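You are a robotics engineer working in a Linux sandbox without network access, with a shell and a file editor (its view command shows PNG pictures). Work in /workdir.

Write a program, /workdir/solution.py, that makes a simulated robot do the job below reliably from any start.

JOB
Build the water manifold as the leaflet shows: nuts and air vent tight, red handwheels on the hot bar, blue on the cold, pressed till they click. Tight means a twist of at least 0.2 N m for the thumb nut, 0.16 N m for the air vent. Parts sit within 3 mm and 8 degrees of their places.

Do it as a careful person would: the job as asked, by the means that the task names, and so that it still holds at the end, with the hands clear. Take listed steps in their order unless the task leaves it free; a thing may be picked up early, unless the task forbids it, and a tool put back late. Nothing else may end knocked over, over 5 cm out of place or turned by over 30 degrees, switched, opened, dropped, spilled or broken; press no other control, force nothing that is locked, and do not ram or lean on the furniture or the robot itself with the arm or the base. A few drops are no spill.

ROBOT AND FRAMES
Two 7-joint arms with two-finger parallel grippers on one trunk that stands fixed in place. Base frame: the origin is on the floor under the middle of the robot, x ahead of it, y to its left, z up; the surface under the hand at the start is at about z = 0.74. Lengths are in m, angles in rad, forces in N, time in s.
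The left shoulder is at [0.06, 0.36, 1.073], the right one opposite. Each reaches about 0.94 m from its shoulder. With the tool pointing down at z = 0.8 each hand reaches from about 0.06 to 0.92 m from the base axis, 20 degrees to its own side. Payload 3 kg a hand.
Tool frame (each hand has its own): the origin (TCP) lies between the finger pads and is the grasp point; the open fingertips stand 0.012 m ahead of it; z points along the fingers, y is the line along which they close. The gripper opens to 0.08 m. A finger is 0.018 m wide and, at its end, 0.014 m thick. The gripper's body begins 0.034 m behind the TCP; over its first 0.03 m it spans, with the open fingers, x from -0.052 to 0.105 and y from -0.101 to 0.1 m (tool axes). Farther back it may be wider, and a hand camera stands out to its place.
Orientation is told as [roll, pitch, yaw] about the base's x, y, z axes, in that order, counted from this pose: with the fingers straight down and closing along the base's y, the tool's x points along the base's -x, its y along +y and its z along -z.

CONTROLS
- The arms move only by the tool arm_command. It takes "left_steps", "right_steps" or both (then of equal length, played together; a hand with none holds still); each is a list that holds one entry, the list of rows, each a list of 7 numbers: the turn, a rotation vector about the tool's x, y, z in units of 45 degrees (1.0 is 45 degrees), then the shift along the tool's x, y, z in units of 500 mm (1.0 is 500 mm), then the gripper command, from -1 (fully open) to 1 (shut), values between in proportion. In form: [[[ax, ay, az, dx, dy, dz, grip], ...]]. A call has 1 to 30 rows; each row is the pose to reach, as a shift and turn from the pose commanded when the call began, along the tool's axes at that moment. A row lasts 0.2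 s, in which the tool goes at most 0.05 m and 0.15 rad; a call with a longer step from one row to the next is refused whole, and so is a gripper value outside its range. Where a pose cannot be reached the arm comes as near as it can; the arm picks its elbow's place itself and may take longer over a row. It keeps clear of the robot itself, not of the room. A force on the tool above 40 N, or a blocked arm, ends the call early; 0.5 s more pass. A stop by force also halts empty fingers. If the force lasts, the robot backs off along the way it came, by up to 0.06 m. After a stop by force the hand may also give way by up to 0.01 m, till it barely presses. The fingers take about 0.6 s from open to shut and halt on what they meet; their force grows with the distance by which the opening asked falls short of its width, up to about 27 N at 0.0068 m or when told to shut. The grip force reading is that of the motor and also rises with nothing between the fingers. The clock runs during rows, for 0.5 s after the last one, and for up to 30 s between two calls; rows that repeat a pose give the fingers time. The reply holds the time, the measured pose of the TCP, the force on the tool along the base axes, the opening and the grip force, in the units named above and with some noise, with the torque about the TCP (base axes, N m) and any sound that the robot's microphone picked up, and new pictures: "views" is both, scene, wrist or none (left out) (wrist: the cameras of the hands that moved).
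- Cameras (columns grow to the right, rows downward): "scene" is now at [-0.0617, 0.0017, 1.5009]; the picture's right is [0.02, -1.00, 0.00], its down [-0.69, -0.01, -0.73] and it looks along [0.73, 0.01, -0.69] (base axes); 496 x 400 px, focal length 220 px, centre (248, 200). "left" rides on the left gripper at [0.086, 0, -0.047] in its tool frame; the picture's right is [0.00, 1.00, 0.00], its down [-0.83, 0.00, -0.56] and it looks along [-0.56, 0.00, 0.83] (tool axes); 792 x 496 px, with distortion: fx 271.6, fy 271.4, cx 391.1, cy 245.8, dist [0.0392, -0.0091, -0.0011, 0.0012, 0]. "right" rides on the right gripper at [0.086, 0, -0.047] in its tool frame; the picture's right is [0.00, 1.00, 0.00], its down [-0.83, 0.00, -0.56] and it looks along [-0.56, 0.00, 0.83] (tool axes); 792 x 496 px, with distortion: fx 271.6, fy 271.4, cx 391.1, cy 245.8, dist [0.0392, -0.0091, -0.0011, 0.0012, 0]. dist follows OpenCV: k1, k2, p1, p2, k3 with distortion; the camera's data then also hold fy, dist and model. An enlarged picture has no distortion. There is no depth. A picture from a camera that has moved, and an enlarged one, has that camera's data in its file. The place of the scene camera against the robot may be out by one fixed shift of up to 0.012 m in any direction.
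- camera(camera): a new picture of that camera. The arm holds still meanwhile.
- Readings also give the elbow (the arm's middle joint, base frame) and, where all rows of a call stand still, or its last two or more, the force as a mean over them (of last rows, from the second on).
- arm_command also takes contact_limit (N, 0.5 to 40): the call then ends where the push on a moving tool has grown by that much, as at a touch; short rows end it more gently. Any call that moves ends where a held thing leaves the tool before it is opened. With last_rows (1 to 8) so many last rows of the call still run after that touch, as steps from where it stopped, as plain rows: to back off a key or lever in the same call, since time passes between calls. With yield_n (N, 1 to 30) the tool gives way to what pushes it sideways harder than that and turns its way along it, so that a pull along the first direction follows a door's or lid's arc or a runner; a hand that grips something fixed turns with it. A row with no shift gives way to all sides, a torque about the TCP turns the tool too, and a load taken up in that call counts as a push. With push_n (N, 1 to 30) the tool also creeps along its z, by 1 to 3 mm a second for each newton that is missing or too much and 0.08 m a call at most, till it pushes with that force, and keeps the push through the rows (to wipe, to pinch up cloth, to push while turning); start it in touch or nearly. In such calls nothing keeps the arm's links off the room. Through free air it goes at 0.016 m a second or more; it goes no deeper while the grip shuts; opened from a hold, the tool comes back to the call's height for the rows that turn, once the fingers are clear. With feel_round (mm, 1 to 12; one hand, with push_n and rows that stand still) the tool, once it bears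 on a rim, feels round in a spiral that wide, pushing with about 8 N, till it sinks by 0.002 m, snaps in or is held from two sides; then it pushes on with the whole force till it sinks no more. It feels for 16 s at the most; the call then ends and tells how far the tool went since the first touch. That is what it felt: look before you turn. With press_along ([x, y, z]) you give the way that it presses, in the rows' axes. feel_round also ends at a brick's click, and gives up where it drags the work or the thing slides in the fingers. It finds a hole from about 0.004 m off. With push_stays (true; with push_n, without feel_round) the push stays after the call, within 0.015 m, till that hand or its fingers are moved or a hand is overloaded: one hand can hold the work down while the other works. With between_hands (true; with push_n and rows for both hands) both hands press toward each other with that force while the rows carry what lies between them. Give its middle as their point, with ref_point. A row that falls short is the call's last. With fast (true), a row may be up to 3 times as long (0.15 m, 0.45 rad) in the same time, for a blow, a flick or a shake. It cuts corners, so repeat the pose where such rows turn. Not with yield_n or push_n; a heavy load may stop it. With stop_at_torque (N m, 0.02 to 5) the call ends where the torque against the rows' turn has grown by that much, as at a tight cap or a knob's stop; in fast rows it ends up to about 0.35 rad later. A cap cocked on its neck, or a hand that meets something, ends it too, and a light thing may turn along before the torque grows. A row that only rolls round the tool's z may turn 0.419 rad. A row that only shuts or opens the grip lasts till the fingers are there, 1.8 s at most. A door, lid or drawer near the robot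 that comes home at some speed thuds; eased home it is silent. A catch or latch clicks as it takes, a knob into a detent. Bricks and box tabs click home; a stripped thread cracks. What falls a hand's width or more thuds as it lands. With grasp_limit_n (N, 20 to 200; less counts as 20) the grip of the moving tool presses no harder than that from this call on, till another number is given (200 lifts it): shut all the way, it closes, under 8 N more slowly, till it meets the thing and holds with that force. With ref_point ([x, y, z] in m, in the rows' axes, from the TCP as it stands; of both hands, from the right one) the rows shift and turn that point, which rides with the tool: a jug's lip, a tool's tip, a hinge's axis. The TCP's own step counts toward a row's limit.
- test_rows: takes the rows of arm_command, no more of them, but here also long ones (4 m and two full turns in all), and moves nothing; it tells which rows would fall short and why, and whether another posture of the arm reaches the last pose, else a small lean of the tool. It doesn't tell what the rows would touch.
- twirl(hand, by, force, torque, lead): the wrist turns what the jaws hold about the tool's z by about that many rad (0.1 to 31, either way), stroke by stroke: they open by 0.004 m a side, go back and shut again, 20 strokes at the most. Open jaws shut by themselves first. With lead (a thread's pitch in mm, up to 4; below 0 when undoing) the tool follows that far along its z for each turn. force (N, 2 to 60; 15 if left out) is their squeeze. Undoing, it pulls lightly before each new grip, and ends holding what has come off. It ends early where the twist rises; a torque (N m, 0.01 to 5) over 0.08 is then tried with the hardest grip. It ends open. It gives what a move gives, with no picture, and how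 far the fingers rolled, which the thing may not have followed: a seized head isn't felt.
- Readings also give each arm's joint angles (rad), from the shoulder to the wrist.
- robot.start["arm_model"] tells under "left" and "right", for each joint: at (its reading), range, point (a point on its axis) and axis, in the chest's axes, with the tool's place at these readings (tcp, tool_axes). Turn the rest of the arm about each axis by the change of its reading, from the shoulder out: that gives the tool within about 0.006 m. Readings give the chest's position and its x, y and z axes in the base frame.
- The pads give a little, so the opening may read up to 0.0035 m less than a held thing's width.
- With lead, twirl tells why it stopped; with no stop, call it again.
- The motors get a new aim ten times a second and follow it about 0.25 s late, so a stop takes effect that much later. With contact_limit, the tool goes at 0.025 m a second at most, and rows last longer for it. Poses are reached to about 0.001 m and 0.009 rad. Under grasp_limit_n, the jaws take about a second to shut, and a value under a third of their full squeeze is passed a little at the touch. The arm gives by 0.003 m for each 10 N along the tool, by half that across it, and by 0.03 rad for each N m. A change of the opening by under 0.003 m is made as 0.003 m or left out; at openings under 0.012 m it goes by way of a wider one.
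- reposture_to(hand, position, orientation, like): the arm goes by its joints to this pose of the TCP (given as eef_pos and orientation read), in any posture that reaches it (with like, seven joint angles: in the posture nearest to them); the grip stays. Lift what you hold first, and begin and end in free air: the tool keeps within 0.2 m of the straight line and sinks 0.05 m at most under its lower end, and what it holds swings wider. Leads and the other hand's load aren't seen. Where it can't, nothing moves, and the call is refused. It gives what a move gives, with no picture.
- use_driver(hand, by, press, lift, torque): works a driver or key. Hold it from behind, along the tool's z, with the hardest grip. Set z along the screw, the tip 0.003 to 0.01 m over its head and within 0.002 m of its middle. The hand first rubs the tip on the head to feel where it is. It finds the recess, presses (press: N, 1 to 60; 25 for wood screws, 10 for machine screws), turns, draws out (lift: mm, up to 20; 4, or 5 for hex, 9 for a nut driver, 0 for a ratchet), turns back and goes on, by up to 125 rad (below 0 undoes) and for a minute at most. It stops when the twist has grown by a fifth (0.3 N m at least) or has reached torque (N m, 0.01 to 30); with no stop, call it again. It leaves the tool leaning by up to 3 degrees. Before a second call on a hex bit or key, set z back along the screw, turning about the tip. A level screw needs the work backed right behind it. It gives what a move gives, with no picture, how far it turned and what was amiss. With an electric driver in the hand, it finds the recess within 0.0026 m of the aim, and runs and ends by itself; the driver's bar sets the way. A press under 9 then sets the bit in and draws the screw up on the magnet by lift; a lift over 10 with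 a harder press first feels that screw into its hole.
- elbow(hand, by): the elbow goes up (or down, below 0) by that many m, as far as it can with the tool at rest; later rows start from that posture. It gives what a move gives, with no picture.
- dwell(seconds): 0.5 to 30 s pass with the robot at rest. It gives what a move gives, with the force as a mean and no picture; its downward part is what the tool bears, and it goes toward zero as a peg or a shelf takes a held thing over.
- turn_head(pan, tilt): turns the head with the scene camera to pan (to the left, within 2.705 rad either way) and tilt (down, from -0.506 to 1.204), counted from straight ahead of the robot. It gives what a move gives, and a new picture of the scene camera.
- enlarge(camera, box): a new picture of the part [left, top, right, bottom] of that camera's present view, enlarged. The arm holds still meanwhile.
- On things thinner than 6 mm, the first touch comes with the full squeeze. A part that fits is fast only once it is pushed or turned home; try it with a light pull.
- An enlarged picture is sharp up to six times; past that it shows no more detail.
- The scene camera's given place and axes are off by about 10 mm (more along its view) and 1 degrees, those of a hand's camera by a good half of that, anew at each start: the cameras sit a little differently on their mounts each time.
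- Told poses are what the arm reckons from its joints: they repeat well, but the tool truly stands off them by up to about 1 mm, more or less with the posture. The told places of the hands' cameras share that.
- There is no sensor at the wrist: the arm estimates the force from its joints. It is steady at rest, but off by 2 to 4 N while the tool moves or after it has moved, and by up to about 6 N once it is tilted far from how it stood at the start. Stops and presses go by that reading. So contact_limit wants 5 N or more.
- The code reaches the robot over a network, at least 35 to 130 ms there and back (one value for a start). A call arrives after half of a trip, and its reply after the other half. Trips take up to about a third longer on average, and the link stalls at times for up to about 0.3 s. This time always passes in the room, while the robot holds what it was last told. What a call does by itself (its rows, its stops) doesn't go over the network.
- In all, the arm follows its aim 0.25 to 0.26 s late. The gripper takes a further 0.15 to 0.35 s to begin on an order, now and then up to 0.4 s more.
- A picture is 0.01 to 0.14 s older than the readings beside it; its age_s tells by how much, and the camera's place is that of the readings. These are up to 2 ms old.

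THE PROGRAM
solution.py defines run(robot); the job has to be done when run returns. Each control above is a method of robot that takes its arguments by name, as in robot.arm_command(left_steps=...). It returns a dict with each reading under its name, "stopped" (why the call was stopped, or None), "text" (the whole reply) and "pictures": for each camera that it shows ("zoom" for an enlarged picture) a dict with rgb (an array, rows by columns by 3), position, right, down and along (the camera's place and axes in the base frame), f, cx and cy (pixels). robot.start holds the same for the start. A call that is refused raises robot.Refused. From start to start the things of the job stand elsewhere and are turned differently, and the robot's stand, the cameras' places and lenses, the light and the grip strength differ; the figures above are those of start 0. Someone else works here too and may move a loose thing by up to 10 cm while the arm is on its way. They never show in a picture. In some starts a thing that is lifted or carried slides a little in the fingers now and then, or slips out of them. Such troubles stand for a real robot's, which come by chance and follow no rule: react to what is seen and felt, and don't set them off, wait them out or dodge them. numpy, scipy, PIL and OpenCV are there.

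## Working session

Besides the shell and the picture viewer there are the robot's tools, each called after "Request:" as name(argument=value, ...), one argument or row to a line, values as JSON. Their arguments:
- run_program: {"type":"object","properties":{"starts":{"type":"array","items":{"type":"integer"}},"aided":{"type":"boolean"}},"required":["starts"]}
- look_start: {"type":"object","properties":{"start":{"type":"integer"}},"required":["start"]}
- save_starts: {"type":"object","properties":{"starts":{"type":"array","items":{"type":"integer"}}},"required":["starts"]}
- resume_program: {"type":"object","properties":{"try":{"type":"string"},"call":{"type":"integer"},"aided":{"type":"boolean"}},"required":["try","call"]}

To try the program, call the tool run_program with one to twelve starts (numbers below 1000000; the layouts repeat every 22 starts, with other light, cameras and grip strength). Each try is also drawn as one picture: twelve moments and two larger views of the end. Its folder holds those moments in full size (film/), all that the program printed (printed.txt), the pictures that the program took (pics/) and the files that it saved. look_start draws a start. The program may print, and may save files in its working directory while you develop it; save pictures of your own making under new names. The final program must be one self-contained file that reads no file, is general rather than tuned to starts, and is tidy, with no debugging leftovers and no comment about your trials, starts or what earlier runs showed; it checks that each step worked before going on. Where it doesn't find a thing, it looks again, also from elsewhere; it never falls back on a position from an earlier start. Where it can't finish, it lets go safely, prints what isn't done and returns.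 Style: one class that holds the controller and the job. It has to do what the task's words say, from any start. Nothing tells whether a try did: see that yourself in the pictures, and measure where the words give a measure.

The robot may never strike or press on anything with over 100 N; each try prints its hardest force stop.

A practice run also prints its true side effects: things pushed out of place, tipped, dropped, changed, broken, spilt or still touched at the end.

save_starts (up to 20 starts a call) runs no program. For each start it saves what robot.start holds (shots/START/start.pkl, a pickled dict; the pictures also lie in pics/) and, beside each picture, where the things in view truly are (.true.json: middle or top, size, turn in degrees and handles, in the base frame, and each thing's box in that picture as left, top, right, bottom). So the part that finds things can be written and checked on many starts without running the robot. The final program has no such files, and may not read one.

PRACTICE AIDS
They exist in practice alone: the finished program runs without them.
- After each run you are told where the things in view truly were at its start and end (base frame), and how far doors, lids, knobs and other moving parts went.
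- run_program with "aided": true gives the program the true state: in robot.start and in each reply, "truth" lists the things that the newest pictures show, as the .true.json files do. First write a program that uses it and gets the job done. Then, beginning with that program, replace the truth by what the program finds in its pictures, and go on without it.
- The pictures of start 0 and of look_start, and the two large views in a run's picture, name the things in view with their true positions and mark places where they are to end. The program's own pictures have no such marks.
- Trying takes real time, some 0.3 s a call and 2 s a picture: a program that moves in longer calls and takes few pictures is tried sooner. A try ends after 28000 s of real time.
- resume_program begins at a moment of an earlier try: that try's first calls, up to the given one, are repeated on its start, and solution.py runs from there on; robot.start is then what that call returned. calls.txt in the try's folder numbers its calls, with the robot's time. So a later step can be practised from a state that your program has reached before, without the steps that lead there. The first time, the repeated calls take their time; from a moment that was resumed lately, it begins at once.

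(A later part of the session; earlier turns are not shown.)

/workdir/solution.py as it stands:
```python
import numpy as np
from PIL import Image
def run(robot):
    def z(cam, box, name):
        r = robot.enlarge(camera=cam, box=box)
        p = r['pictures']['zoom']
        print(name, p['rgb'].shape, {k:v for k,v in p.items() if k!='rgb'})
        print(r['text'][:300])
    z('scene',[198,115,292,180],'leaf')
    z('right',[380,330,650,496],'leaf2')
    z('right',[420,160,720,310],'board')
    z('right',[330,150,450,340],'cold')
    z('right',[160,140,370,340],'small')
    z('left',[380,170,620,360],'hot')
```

Request:
run_program(
  starts=[0],
)

```text
start 0: the program ran to its end; ended at 1 s after 6 calls; force stops 0; side effects: none; picture: runs/003_start0/film.png
truly, at the start (base frame, m): manifold mounting board middle [0.727, 0.059, 0.782], turned -87.0 degrees; hot manifold bar middle [0.748, 0.29, 0.763], turned -2.0 degrees; valve insert middle [0.788, 0.486, 0.763], turned -60.0 degrees; valve insert middle [0.813, 0.443, 0.763], turned -60.0 degrees; valve insert middle [0.838, 0.4, 0.763], turned -60.0 degrees; cold manifold bar middle [0.756, -0.173, 0.763], turned 2.0 degrees; valve insert middle [0.832, 0.511, 0.763], turned -60.0 degrees; valve insert middle [0.857, 0.468, 0.763], turned -60.0 degrees; valve insert middle [0.882, 0.425, 0.763], turned -60.0 degrees; clamp bar middle [0.716, 0.425, 0.749], turned 4.0 degrees; clamp bar middle [0.632, 0.439, 0.749], turned 3.0 degrees; red handwheel middle [0.905, -0.268, 0.748], turned -106.0 degrees; red handwheel middle [0.749, -0.308, 0.748], turned -79.0 degrees; red handwheel middle [0.845, -0.399, 0.748], turned -104.0 degrees; blue handwheel middle [0.773, -0.247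, 0.748], turned -90.0 degrees; blue handwheel middle [0.819, -0.33, 0.748], turned -80.0 degrees
truly, at the end (base frame, m): manifold mounting board middle [0.727, 0.059, 0.782], turned -87.0 degrees; hot manifold bar middle [0.748, 0.29, 0.763], turned -2.0 degrees; valve insert middle [0.788, 0.486, 0.763], turned -60.0 degrees; valve insert middle [0.813, 0.443, 0.763], turned -60.0 degrees; valve insert middle [0.838, 0.4, 0.763], turned -60.0 degrees; cold manifold bar middle [0.756, -0.173, 0.763], turned 2.0 degrees; valve insert middle [0.832, 0.511, 0.763], turned -60.0 degrees; valve insert middle [0.857, 0.468, 0.763], turned -60.0 degrees; valve insert middle [0.882, 0.425, 0.763], turned -60.0 degrees; clamp bar middle [0.716, 0.425, 0.749], turned 4.0 degrees; clamp bar middle [0.632, 0.439, 0.749], turned 3.0 degrees; red handwheel middle [0.905, -0.268, 0.748], turned -106.0 degrees; red handwheel middle [0.749, -0.308, 0.748], turned -79.0 degrees; red handwheel middle [0.845, -0.399, 0.748], turned -104.0 degrees; blue handwheel middle [0.773, -0.247, 0.748], turned -90.0 degrees; blue handwheel middle [0.819, -0.33, 0.748], turned -80.0 degrees
leaf (400, 496, 3) {'position': array([-0.0617,  0.0016,  1.5009]), 'right': array([ 0.016 , -0.9999,  0.    ]), 'down': array([-0.6859, -0.0109, -0.7277]), 'along': array([ 0.7276,  0.0116, -0.6859]), 'f': 1158.4, 'cx': 263.8, 'cy': 477.0, 'age_s': 0.078}
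5.28 times; it has an f, cx and cy of its own
leaf2 (498, 792, 3) {'position': array([ 0.5085, -0.1758,  1.0909]), 'right': array([-0.0014,  1.    ,  0.0015]), 'down': array([8.264e-01, 3.000e-04, 5.632e-01]), 'along': array([ 0.5632,  0.002 , -0.8264]), 'f': 820.8, 'cx': 33.4, 'cy': -244.9, 'age_s': 0.093}
3.02 times; it has an f, cx and cy of its own
board (498, 792, 3) {'position': array([ 0.5085, -0.1757,  1.0909]), 'right': array([-0.0014,  1.    ,  0.0015]), 'down': array([8.264e-01, 2.000e-04, 5.632e-01]), 'along': array([ 0.5632,  0.002 , -0.8264]), 'f': 748.7, 'cx': -79.3, 'cy': 278.4, 'age_s': 0.093}
2.76 times; it has an f, cx and cy of its own
cold (498, 792, 3) {'position': array([ 0.5085, -0.1758,  1.0909]), 'right': array([-0.0012,  1.    ,  0.0015]), 'down': array([8.263e-01, 1.000e-04, 5.633e-01]), 'along': array([ 0.5633,  0.0019, -0.8263]), 'f': 714.8, 'cx': 398.9, 'cy': 250.8, 'age_s': 0.069}
2.63 times; it has an f, cx and cy of its own
small (498, 792, 3) {'position': array([ 0.5085, -0.1758,  1.0909]), 'right': array([-0.0011,  1.    ,  0.0015]), 'down': array([0.8263, 0.    , 0.5633]), 'along': array([ 0.5633,  0.0019, -0.8263]), 'f': 679.6, 'cx': 705.6, 'cy': 263.0, 'age_s': 0.079}
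2.50 times; it has an f, cx and cy of its own
hot (498, 792, 3) {'position': array([0.4829, 0.252 , 1.0489]), 'right': array([-7.0e-04,  1.0e+00,  1.5e-03]), 'down': array([ 8.276e-01, -3.000e-04,  5.612e-01]), 'along': array([ 0.5612,  0.0016, -0.8276]), 'f': 714.8, 'cx': 116.7, 'cy': 198.9, 'age_s': 0.069}
2.63 times; it has an f, cx and cy of its own
```

```bash
cd /workdir; ls -R runs/003_start0; cat runs/003_start0/calls.txt
```

```text
runs/003_start0:
calls.txt
film
film.png
pics
printed.txt
solution.py

runs/003_start0/film:
00_0s.png
01_0s.png
02_0s.png
03_0s.png
04_0s.png
05_0s.png
06_1s.png
07_1s.png
08_1s.png
09_1s.png
10_1s.png
11_1s.png

runs/003_start0/pics:
000_left.json
000_left.png
000_right.json
000_right.png
000_scene.json
000_scene.png
001_zoom.json
001_zoom.png
002_zoom.json
002_zoom.png
003_zoom.json
003_zoom.png
004_zoom.json
004_zoom.png
005_zoom.json
005_zoom.png
006_zoom.json
006_zoom.png
1 0.1 s enlarge
2 0.2 s enlarge
3 0.3 s enlarge
4 0.4 s enlarge
5 0.5 s enlarge
6 0.6 s enlarge
```

View /workdir/runs/003_start0/pics/001_zoom.png

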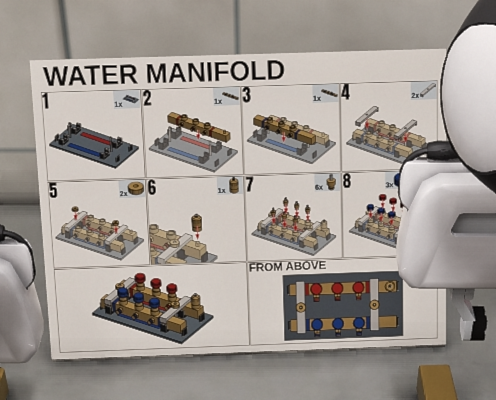

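View /workdir/runs/003_start0/pics/003_zoom.png

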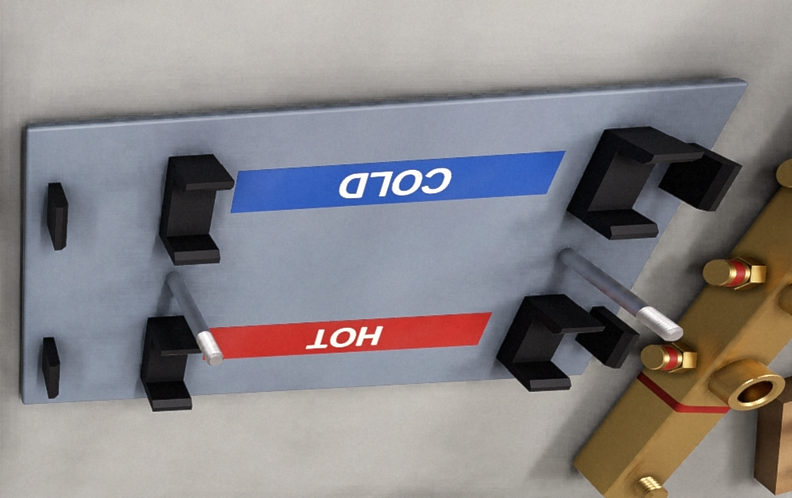

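View /workdir/runs/003_start0/film.png

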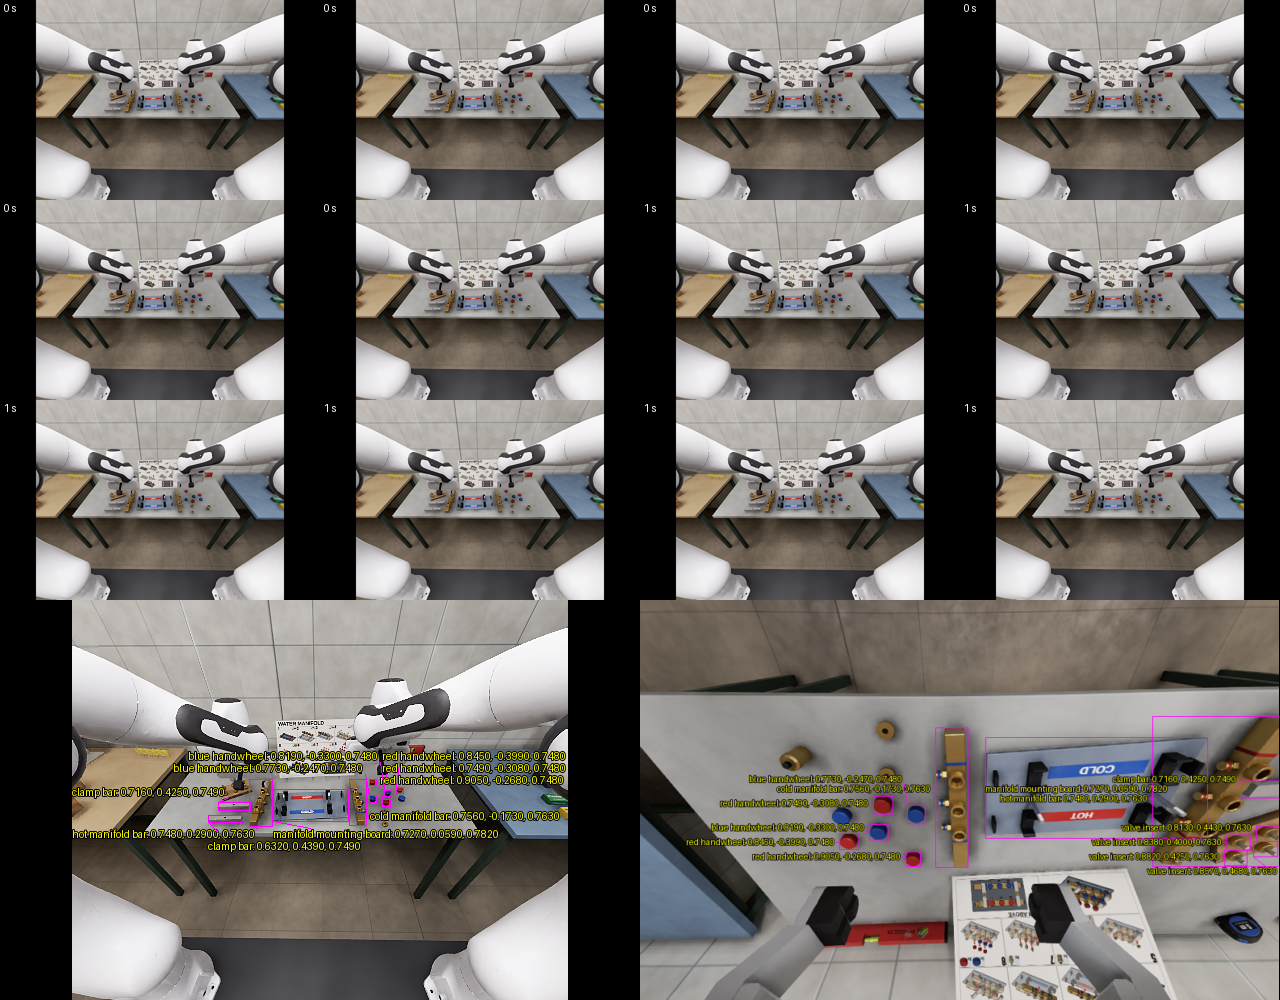

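```bash
cd /workdir; mkdir -p dev; cat > dev/base.py <<'E'
import numpy as np, pickle, cv2
from scipy.spatial.transform import Rotation as Rot
R0 = np.diag([-1.0, 1.0, -1.0])
def rpy(r=0,p=0,y=0):
    return Rot.from_euler('xyz',[r,p,y]).as_matrix()@R0
class Base:
    def __init__(s, robot):
        s.robot=robot; s.last=robot.start; s.log=[]
        s.grip={h: 1-2*robot.start[h+'_width']/0.08 for h in ('left','right')}
        for h in s.grip: s.grip[h]=float(np.clip(s.grip[h],-1,1))
    def pose(s,h):
        return np.array(s.last[h+'_eef_pos']), rpy(*s.last[h+'_orientation'])
    def rows(s,h,p,R,g=None,speed=0.04,turn=0.13,hold=0):
        p0,Rc=s.pose(h)
        if p is None: p=p0
        if R is None: R=Rc
        d=Rc.T@(np.array(p)-p0); rv=Rot.from_matrix(Rc.T@R).as_rotvec()
        n=int(max(1,np.ceil(np.linalg.norm(d)/speed),np.ceil(np.linalg.norm(rv)/turn)))
        if g is not None: s.grip[h]=g
        return [list(rv*min(1,i/n)/(np.pi/4))+list(d*min(1,i/n)/0.5)+[s.grip[h]] for i in range(1,n+1+hold)]
    def move(s,h,p=None,R=None,g=None,speed=0.04,turn=0.13,hold=0,**kw):
        while True:
            rows=s.rows(h,p,R,g,speed,turn,hold)
            s.last=s.robot.arm_command(**{h+'_steps':[[list(map(float,r)) for r in rows[:30]]]},**kw)
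            if s.last['stopped']: print('stopped',s.last['stopped'])
            if len(rows)<=30 or s.last['stopped']: return s.last
    def snap(s,cam,name,box=None):
        if box is None:
            r=s.robot.camera(camera=cam); p=r['pictures'][cam]
        else:
            r=s.robot.enlarge(camera=cam,box=[int(b) for b in box]); p=r['pictures']['zoom']
        e=dict(name=name,cam=cam,pic=p,box=box,pose=s.pose(cam) if cam!='scene' else None,truth=r.get('truth'))
        s.log.append(e); return p
    def save(s,name):
        pickle.dump(s.log,open(name,'wb'))
E
cat dev/base.py > solution.py; cat >> solution.py <<'E'
def run(robot):
    b=Base(robot)
    r=b.move('right',[0.80,0.03,1.06],rpy(0,-0.6,0),views='wrist')
    print(r['text']); print(list(r.keys()))
    b.snap('right','leaf')
    for x in (240,340,440):
        for y in (100,180,260,340):
            b.snap('right',f'leaf{x}_{y}',[x,y,x+132,y+83])
    b.save('leaf.pkl')
E
```

```text
(no output)
```

Request:
run_program(
  starts=[2],
  aided=true,
)

```text
start 2: the program ran to its end; ended at 4 s after 14 calls; force stops 0; side effects: none; picture: runs/004_start2/film.png
truly, at the start (base frame, m): manifold mounting board middle [0.794, 0.047, 0.782], turned -89.0 degrees; hot manifold bar middle [0.769, 0.282, 0.763], turned 6.0 degrees; valve insert middle [0.804, 0.47, 0.763], turned -91.0 degrees; valve insert middle [0.803, 0.42, 0.763], turned -91.0 degrees; valve insert middle [0.803, 0.37, 0.763], turned -91.0 degrees; cold manifold bar middle [0.821, -0.182, 0.763], turned -2.0 degrees; valve insert middle [0.854, 0.47, 0.763], turned -91.0 degrees; valve insert middle [0.853, 0.42, 0.763], turned -91.0 degrees; valve insert middle [0.853, 0.37, 0.763], turned -91.0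 degrees; clamp bar middle [0.71, 0.465, 0.749], turned -2.0 degrees; clamp bar middle [0.632, 0.457, 0.749], turned 9.0 degrees; red handwheel middle [0.813, -0.264, 0.748], turned -98.0 degrees; red handwheel middle [0.759, -0.331, 0.748], turned -92.0 degrees; red handwheel middle [0.876, -0.265, 0.748], turned -101.0 degrees; blue handwheel middle [0.754, -0.249, 0.748], turned -75.0 degrees; blue handwheel middle [0.829, -0.328, 0.748], turned -78.0 degrees
truly, at the end (base frame, m): manifold mounting board middle [0.794, 0.047, 0.782], turned -89.0 degrees; hot manifold bar middle [0.769, 0.282, 0.763], turned 6.0 degrees; valve insert middle [0.804, 0.47, 0.763], turned -91.0 degrees; valve insert middle [0.803, 0.42, 0.763], turned -91.0 degrees; valve insert middle [0.803, 0.37, 0.763], turned -91.0 degrees; cold manifold bar middle [0.821, -0.182, 0.763], turned -2.0 degrees; valve insert middle [0.854, 0.47, 0.763], turned -91.0 degrees; valve insert middle [0.853, 0.42, 0.763], turned -91.0 degrees; valve insert middle [0.853, 0.37, 0.763], turned -91.0 degrees; clamp bar middle [0.71, 0.465, 0.749], turned -2.0 degrees; clamp bar middle [0.632, 0.457, 0.749], turned 9.0 degrees; red handwheel middle [0.813, -0.264, 0.748], turned -98.0 degrees; red handwheel middle [0.759, -0.331, 0.748], turned -92.0 degrees; red handwheel middle [0.876, -0.265, 0.748], turned -101.0 degrees; blue handwheel middle [0.754, -0.249, 0.748], turned -75.0 degrees; blue handwheel middle [0.829, -0.328, 0.748], turned -78.0 degrees
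time_s: 2.7
left_eef_pos: [0.4799, 0.1992, 1.0924]
left_orientation: [0.0, 0.0, 0.0]
left_force: [1.8, 0.4, 1.1]
left_ft_torque: [0.01, 0.2, -0.02]
left_width: 0.0801
left_grip_force: 0.0
left_joint angles: [0.199, -0.314, 0.157, 2.349, 0.054, 1.105, 0.323]
left_elbow: [0.0372, 0.3511, 1.3989]
right_eef_pos: [0.7992, 0.0303, 1.0593]
right_orientation: [0.002, -0.597, 0.0]
right_force: [-0.8, 0.3, -1.5]
right_ft_torque: [-0.2, -0.11, 0.12]
right_width: 0.0801
right_grip_force: 0.1
right_joint angles: [0.445, 0.726, 0.113, 1.21, -0.536, 0.742, 0.824]
right_elbow: [0.301, -0.2352, 1.255]
right joints allow a turn about the tool's z of: [1.745, -4.538]
chest position: [0.0002, 0.0002, 1.073]
chest axes: [[1.0, 0.0002, -0.0001], [-0.0002, 1.0, -0.0001], [0.0001, 0.0001, 1.0]]
head pan, tilt: [0.03, 0.867]
['stopped', 'text', 'time_s', 'left_eef_pos', 'left_orientation', 'left_force', 'left_ft_torque', 'left_width', 'left_grip_force', 'left_joint angles', 'left_elbow', 'right_eef_pos', 'right_orientation', 'right_force', 'right_ft_torque', 'right_width', 'right_grip_force', 'right_joint angles', 'right_elbow', "right joints allow a turn about the tool's z of", 'chest position', 'chest axes', 'head pan, tilt', 'truth', 'pictures']
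```

```bash
cd /workdir; ls runs/004_start2 runs/004_start2/pics; ls; python3 -c "
from PIL import Image
import pickle
L=pickle.load(open('runs/004_start2/leaf.pkl','rb'))
Image.fromarray(L[0]['pic']['rgb']).rotate(180).save('v/a.png')
"
```

```text
runs/004_start2:
calls.txt
film
film.png
leaf.pkl
pics
printed.txt
solution.py

runs/004_start2/pics:
000_left.json
000_left.png
000_right.json
000_right.png
000_scene.json
000_scene.png
001_right.json
001_right.png
002_right.json
002_right.png
003_zoom.json
003_zoom.png
004_zoom.json
004_zoom.png
005_zoom.json
005_zoom.png
006_zoom.json
006_zoom.png
007_zoom.json
007_zoom.png
008_zoom.json
008_zoom.png
009_zoom.json
009_zoom.png
010_zoom.json
010_zoom.png
011_zoom.json
011_zoom.png
012_zoom.json
012_zoom.png
013_zoom.json
013_zoom.png
014_zoom.json
014_zoom.png
dev
ls_starts.py
pics
runs
shots
solution.py
start0
v
```

View /workdir/v/a.png

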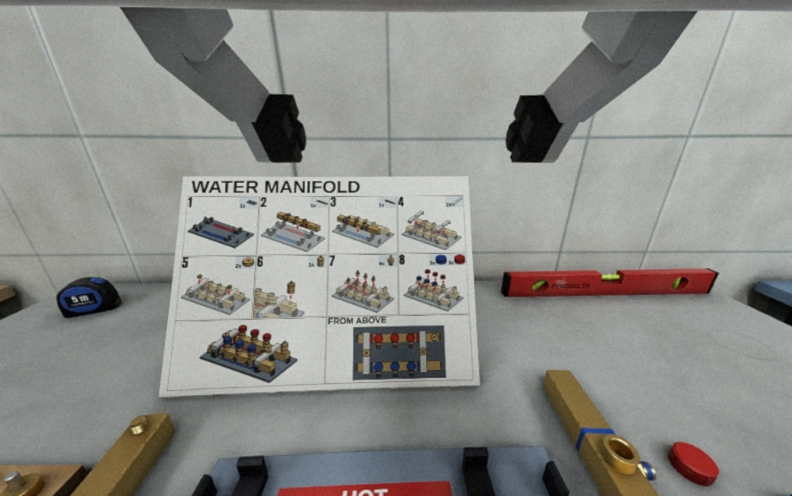

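```bash
cd /workdir; python3 -c "
from PIL import Image
import pickle
L=pickle.load(open('runs/004_start2/leaf.pkl','rb'))
W=Image.new('RGB',(1992,1458))
for e in L[1:]:
    b=e['box']
    if b[1]>300: continue
    W.paste(Image.fromarray(e['pic']['rgb']),((b[0]-240)*6,(b[1]-100)*6))
W.crop((400,0,1992,1300)).rotate(180).save('v/a.png')
"
```

```text
(no output)
```

View /workdir/v/a.png

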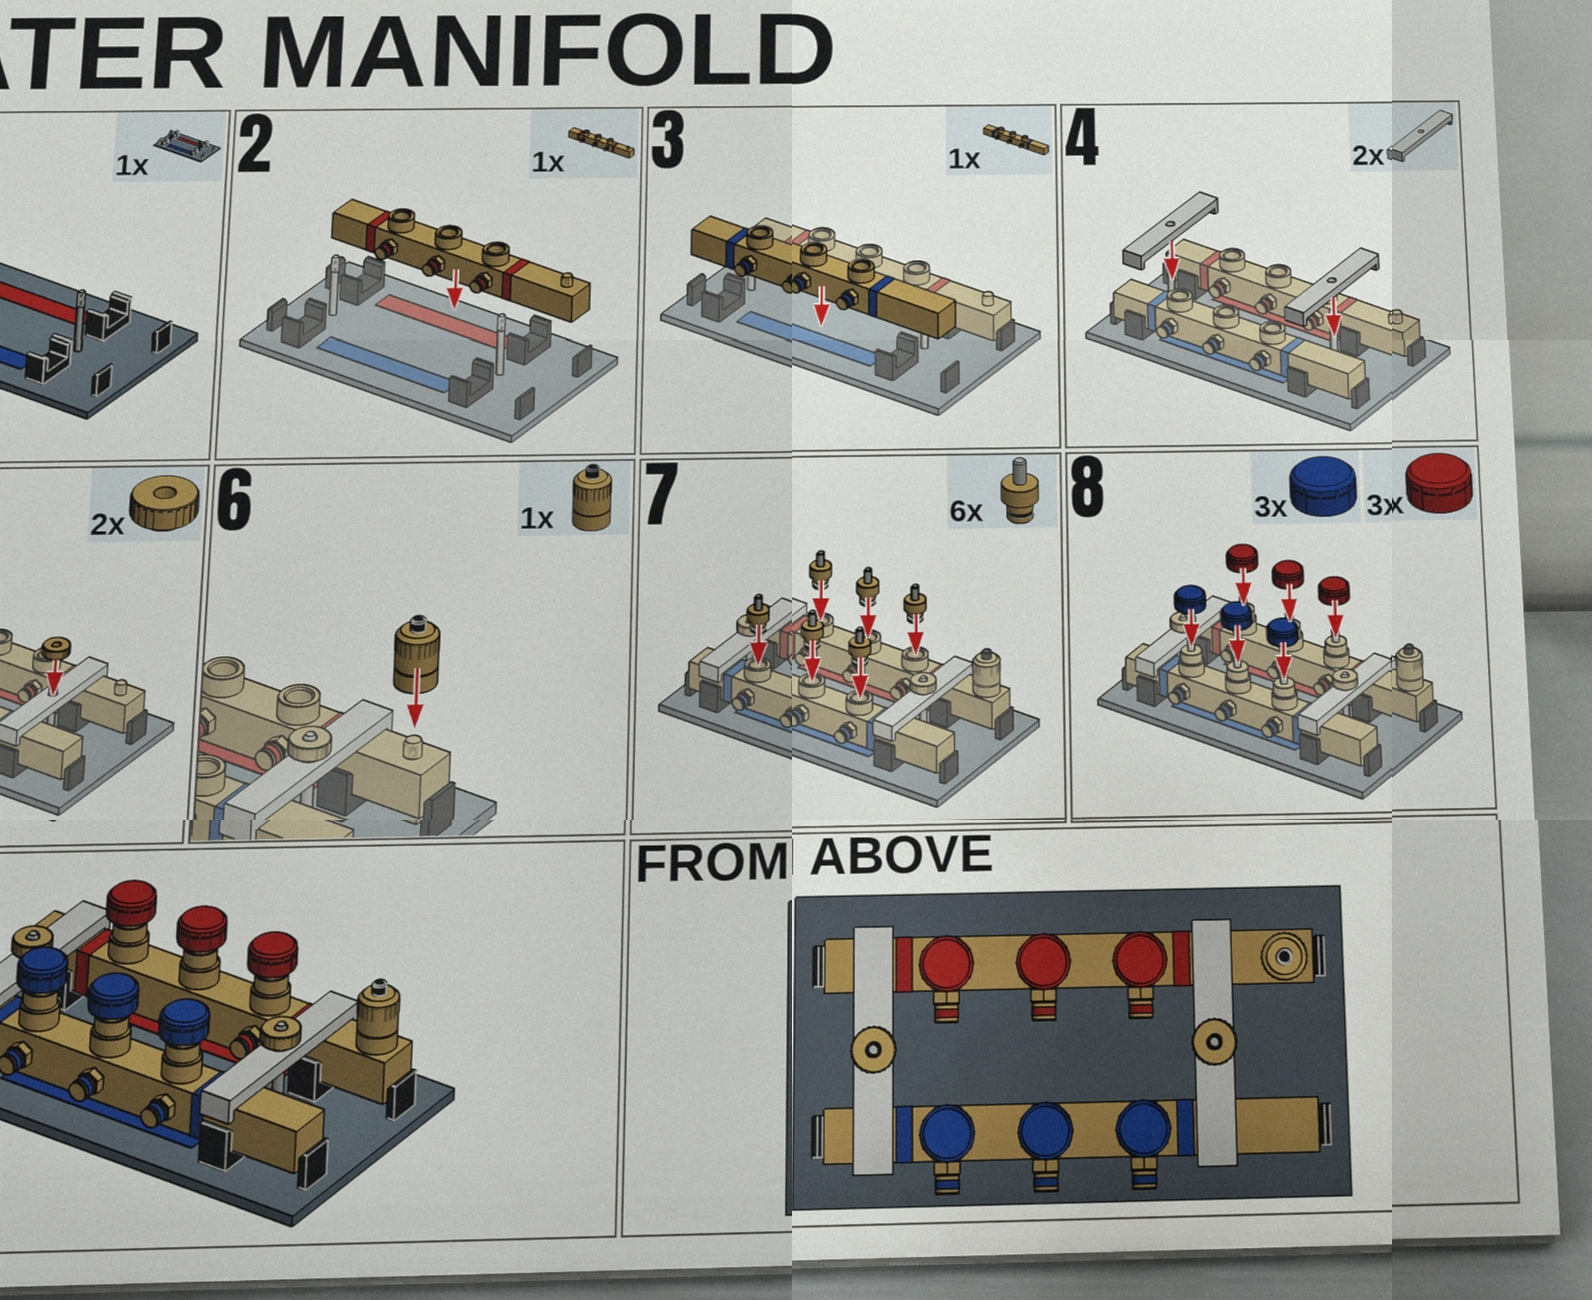

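```bash
cd /workdir; cat >> dev/base.py <<'E'
CAM_P=np.array([0.086,0,-0.047]); CAM_A=np.array([-0.5613,0,0.8276])
def proj(pic,P):
    d=np.atleast_2d(P)-pic['position']
    z=d@pic['along']
    return np.c_[pic['cx']+pic['f']*(d@pic['right'])/z, pic['cy']+pic.get('fy',pic['f'])*(d@pic['down'])/z]
def view_pose(T,dist,R,off=0.0):
    "tool position so that T lies dist from the camera, off rad towards picture top"
    a=Rot.from_rotvec([0,off,0]).apply(CAM_A)
    return np.array(T)-R@(a*dist+CAM_P)
def zoom_at(b,h,name,T,radius):
    p,R=b.pose(h)
    q=R.T@(np.array(T)-p)-CAM_P
    z=q@CAM_A; u=q[1]/z*271.6+391; v=q@np.array([-0.8276,0,-0.5613])/z*271.6+246
    r=max(41.5,radius/z*271.6)
    box=[u-r*1.6,v-r,u+r*1.6,v+r]
    box=[max(0,box[0]),max(0,box[1]),min(792,box[2]),min(496,box[3])]
    return b.snap(h,name,box)
E
cat dev/base.py > solution.py; cat >> solution.py <<'E'
def run(robot):
    b=Base(robot)
    h='right'
    b.snap(h,'fingers',[250,320,530,460])
    b.snap(h,'fingerL',[190,335,322,418])
    B=np.array([0.794,0.047,0.75])
    # board from several sides
    for i,(yaw,pitch,off,dist) in enumerate([(0,0,0.3,0.26),(0,0,0.55,0.24),(0.8,0,0.3,0.26),(-0.8,0,0.3,0.26),(0,-0.35,0.1,0.28),(-1.5,0,0.3,0.3)]):
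        R=rpy(0,pitch,yaw)
        p=view_pose(B,dist,R,off)
        r=b.move(h,p,R,hold=2)
        print(i,p,b.pose(h)[0],r[h+'_orientation'],r[h+'_joint angles'])
        b.snap(h,f'board{i}')
        zoom_at(b,h,f'board{i}_c',B,0.06)
        for j,(dx,dy) in enumerate([(-.05,-.11),(.05,-.11),(-.05,.13),(.05,.13)]):
            zoom_at(b,h,f'board{i}_{j}',B+[dx,dy,0.02],0.06)
    b.move(h,[0.7,-0.3,0.95],rpy(),hold=2)
    b.snap(h,'small')
    b.save('geo.pkl')
E
```

```text
(no output)
```

Request:
run_program(
  starts=[2],
  aided=true,
)

```text
start 2: the program ran to its end; ended at 16 s after 46 calls; force stops 0; side effects: none; picture: runs/005_start2/film.png
truly, at the start (base frame, m): manifold mounting board middle [0.794, 0.047, 0.782], turned -89.0 degrees; hot manifold bar middle [0.769, 0.282, 0.763], turned 6.0 degrees; valve insert middle [0.804, 0.47, 0.763], turned -91.0 degrees; valve insert middle [0.803, 0.42, 0.763], turned -91.0 degrees; valve insert middle [0.803, 0.37, 0.763], turned -91.0 degrees; cold manifold bar middle [0.821, -0.182, 0.763], turned -2.0 degrees; valve insert middle [0.854, 0.47, 0.763], turned -91.0 degrees; valve insert middle [0.853, 0.42, 0.763], turned -91.0 degrees; valve insert middle [0.853, 0.37, 0.763], turned -91.0 degrees; clamp bar middle [0.71, 0.465, 0.749], turned -2.0 degrees; clamp bar middle [0.632, 0.457, 0.749], turned 9.0 degrees; red handwheel middle [0.813, -0.264, 0.748], turned -98.0 degrees; red handwheel middle [0.759, -0.331, 0.748], turned -92.0 degrees; red handwheel middle [0.876, -0.265, 0.748], turned -101.0 degrees; blue handwheel middle [0.754, -0.249, 0.748], turned -75.0 degrees; blue handwheel middle [0.829, -0.328, 0.748], turned -78.0 degrees
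truly, at the end (base frame, m): manifold mounting board middle [0.794, 0.047, 0.782], turned -89.0 degrees; hot manifold bar middle [0.769, 0.282, 0.763], turned 6.0 degrees; valve insert middle [0.804, 0.47, 0.763], turned -91.0 degrees; valve insert middle [0.803, 0.42, 0.763], turned -91.0 degrees; valve insert middle [0.803, 0.37, 0.763], turned -91.0 degrees; cold manifold bar middle [0.821, -0.182, 0.763], turned -2.0 degrees; valve insert middle [0.854, 0.47, 0.763], turned -91.0 degrees; valve insert middle [0.853, 0.42, 0.763], turned -91.0 degrees; valve insert middle [0.853, 0.37, 0.763], turned -91.0 degrees; clamp bar middle [0.71, 0.465, 0.749], turned -2.0 degrees; clamp bar middle [0.632, 0.457, 0.749], turned 9.0 degrees; red handwheel middle [0.813, -0.264, 0.748], turned -98.0 degrees; red handwheel middle [0.759, -0.331, 0.748], turned -92.0 degrees; red handwheel middle [0.876, -0.265, 0.748], turned -101.0 degrees; blue handwheel middle [0.754, -0.249, 0.748], turned -75.0 degrees; blue handwheel middle [0.829, -0.328, 0.748], turned -78.0 degrees
0 [0.80416896 0.047      0.95169311] [0.7688 0.0142 0.965 ] [0.002, -0.003, 0.0] [0.447, 1.187, 0.143, 0.454, -0.134, 1.499, 0.51]
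1 [0.86897294 0.047      0.94274407] [0.7688 0.014  0.9649] [0.002, -0.005, 0.0] [0.449, 1.197, 0.141, 0.436, -0.133, 1.506, 0.51]
2 [0.80108478 0.05429476 0.95169311] [0.7689 0.0145 0.9651] [0.004, -0.005, 0.023] [0.449, 1.192, 0.143, 0.447, -0.134, 1.501, 0.489]
3 [0.80108478 0.03970524 0.95169311] [0.7689 0.0155 0.965 ] [0.004, -0.009, 0.003] [0.452, 1.204, 0.14, 0.426, -0.131, 1.508, 0.506]
4 [0.68129367 0.047      0.92097984] [0.6815 0.0464 0.9208] [0.002, -0.349, 0.0] [0.663, 0.637, -0.073, 1.634, -0.271, 0.6, 0.813]
5 [0.79389408 0.0484936  0.98995359] [0.761  0.0472 0.9703] [0.056, -0.091, -1.091] [0.592, 1.178, -0.152, 0.469, 0.047, 1.445, 1.62]
```

```bash
cd /workdir; cat > dev/sheet.py <<'E'
import sys,pickle
from PIL import Image, ImageDraw
def sheet(ims,names,out,cols=2,scale=1.0,rot=False):
    w=int(792*scale);h=int(498*scale)
    W=Image.new('RGB',(cols*w,((len(ims)+cols-1)//cols)*h))
    for i,(a,n) in enumerate(zip(ims,names)):
        im=Image.fromarray(a) if not isinstance(a,Image.Image) else a
        if rot: im=im.rotate(180)
        k=min(w/im.width,h/im.height)
        if abs(k-1)>0.01: im=im.resize((int(im.width*k),int(im.height*k)),Image.LANCZOS)
        ImageDraw.Draw(im).text((4,4),n,fill=(255,255,0))
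        W.paste(im,(i%cols*w,i//cols*h))
    W.save(out)
if __name__=='__main__':
    L=pickle.load(open(sys.argv[1],'rb'))
    names=sys.argv[3:]
    E=[e for n in names for e in L if e['name']==n] if names else L
    sheet([e['pic']['rgb'] for e in E],[e['name'] for e in E],sys.argv[2],rot=True)
E
python3 dev/sheet.py runs/005_start2/geo.pkl v/a.png fingers fingerL board4 small board4_0 board4_2
python3 - <<'E'
import json,glob,numpy as np
for s in range(22):
    th={}
    for f in glob.glob(f'shots/{s}/pics/*.true.json'):
        for t in json.load(open(f))['things']:
            th[(t['name'],tuple(t['centre']))]=t
    def d(t): 
        c=t['centre']; return np.hypot(c[0]-.06,abs(c[1])-.36)
    g=lambda n:[t for t in th.values() if n in t['name']]
    b=g('board')[0]
    print(s,b['centre'][:2],b['yaw'],'hot',g('hot')[0]['centre'][:2],g('hot')[0]['yaw'],'cold',g('cold')[0]['centre'][:2],g('cold')[0]['yaw'],'wheel %.3f ins %.3f'%(max(map(d,g('wheel'))),max(map(d,g('insert')))),[t['yaw'] for t in g('clamp')],len(th))
E
```

```text
0 [0.727, 0.059] -87.0 hot [0.748, 0.29] -2.0 cold [0.756, -0.173] 2.0 wheel 0.850 ins 0.825 [4.0, 3.0] 16
1 [0.779, 0.039] -87.0 hot [0.747, 0.268] 2.0 cold [0.759, -0.182] 2.0 wheel 0.810 ins 0.831 [-9.0, 26.0] 16
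2 [0.794, 0.047] -89.0 hot [0.769, 0.282] 6.0 cold [0.821, -0.182] -2.0 wheel 0.822 ins 0.802 [-2.0, 9.0] 16
3 [0.799, 0.05] -80.0 hot [0.791, 0.282] 3.0 cold [0.742, -0.182] -1.0 wheel 0.851 ins 0.811 [-2.0, -10.0] 16
4 [0.739, 0.052] -90.0 hot [0.79, 0.282] -2.0 cold [0.822, -0.176] 4.0 wheel 0.884 ins 0.821 [8.0, 2.0] 16
5 [0.72, 0.061] -87.0 hot [0.772, 0.297] 2.0 cold [0.73, -0.167] -4.0 wheel 0.862 ins 0.832 [4.0, -1.0] 16
6 [0.757, 0.048] -95.0 hot [0.735, 0.296] 3.0 cold [0.729, -0.19] -1.0 wheel 0.862 ins 0.835 [-11.0, -3.0] 16
7 [0.793, 0.041] -91.0 hot [0.827, 0.28] -4.0 cold [0.739, -0.181] 2.0 wheel 0.827 ins 0.796 [0.0, 7.0] 16
8 [0.77, 0.06] -93.0 hot [0.778, 0.302] -1.0 cold [0.811, -0.181] -1.0 wheel 0.851 ins 0.813 [-4.0, -11.0] 16
9 [0.76, 0.047] -99.0 hot [0.758, 0.285] 3.0 cold [0.752, -0.184] 2.0 wheel 0.853 ins 0.817 [-9.0, -12.0] 16
10 [0.709, 0.054] -81.0 hot [0.759, 0.288] 2.0 cold [0.788, -0.185] -2.0 wheel 0.875 ins 0.821 [1.0, 6.0] 16
11 [0.771, 0.051] -77.0 hot [0.751, 0.286] 0.0 cold [0.753, -0.182] -1.0 wheel 0.880 ins 0.840 [3.0, -10.0] 16
12 [0.762, 0.042] -91.0 hot [0.819, 0.276] -8.0 cold [0.802, -0.174] 2.0 wheel 0.886 ins 0.786 [-5.0, 4.0] 16
13 [0.718, 0.053] -93.0 hot [0.734, 0.283] 3.0 cold [0.758, -0.191] -1.0 wheel 0.869 ins 0.793 [6.0, 2.0] 16
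14 [0.746, 0.057] -80.0 hot [0.739, 0.293] -4.0 cold [0.761, -0.175] 2.0 wheel 0.852 ins 0.783 [2.0, -6.0] 16
15 [0.714, 0.058] -79.0 hot [0.73, 0.299] -2.0 cold [0.746, -0.184] -1.0 wheel 0.880 ins 0.810 [-3.0, -3.0] 16
16 [0.768, 0.053] -95.0 hot [0.792, 0.291] -2.0 cold [0.792, -0.167] 1.0 wheel 0.862 ins 0.841 [2.0, -10.0] 16
17 [0.713, 0.045] -97.0 hot [0.76, 0.283] 3.0 cold [0.766, -0.18] 0.0 wheel 0.823 ins 0.849 [16.0, 1.0] 16
18 [0.717, 0.042] -98.0 hot [0.827, 0.284] -1.0 cold [0.804, -0.194] -1.0 wheel 0.840 ins 0.787 [0.0, 18.0] 16
19 [0.725, 0.053] -76.0 hot [0.812, 0.304] 0.0 cold [0.754, -0.185] -2.0 wheel 0.871 ins 0.789 [4.0, 15.0] 16
20 [0.758, 0.057] -87.0 hot [0.787, 0.292] -3.0 cold [0.754, -0.165] -2.0 wheel 0.796 ins 0.826 [1.0, 1.0] 16
21 [0.736, 0.049] -94.0 hot [0.741, 0.277] -1.0 cold [0.752, -0.194] 1.0 wheel 0.841 ins 0.843 [26.0, -9.0] 16
```

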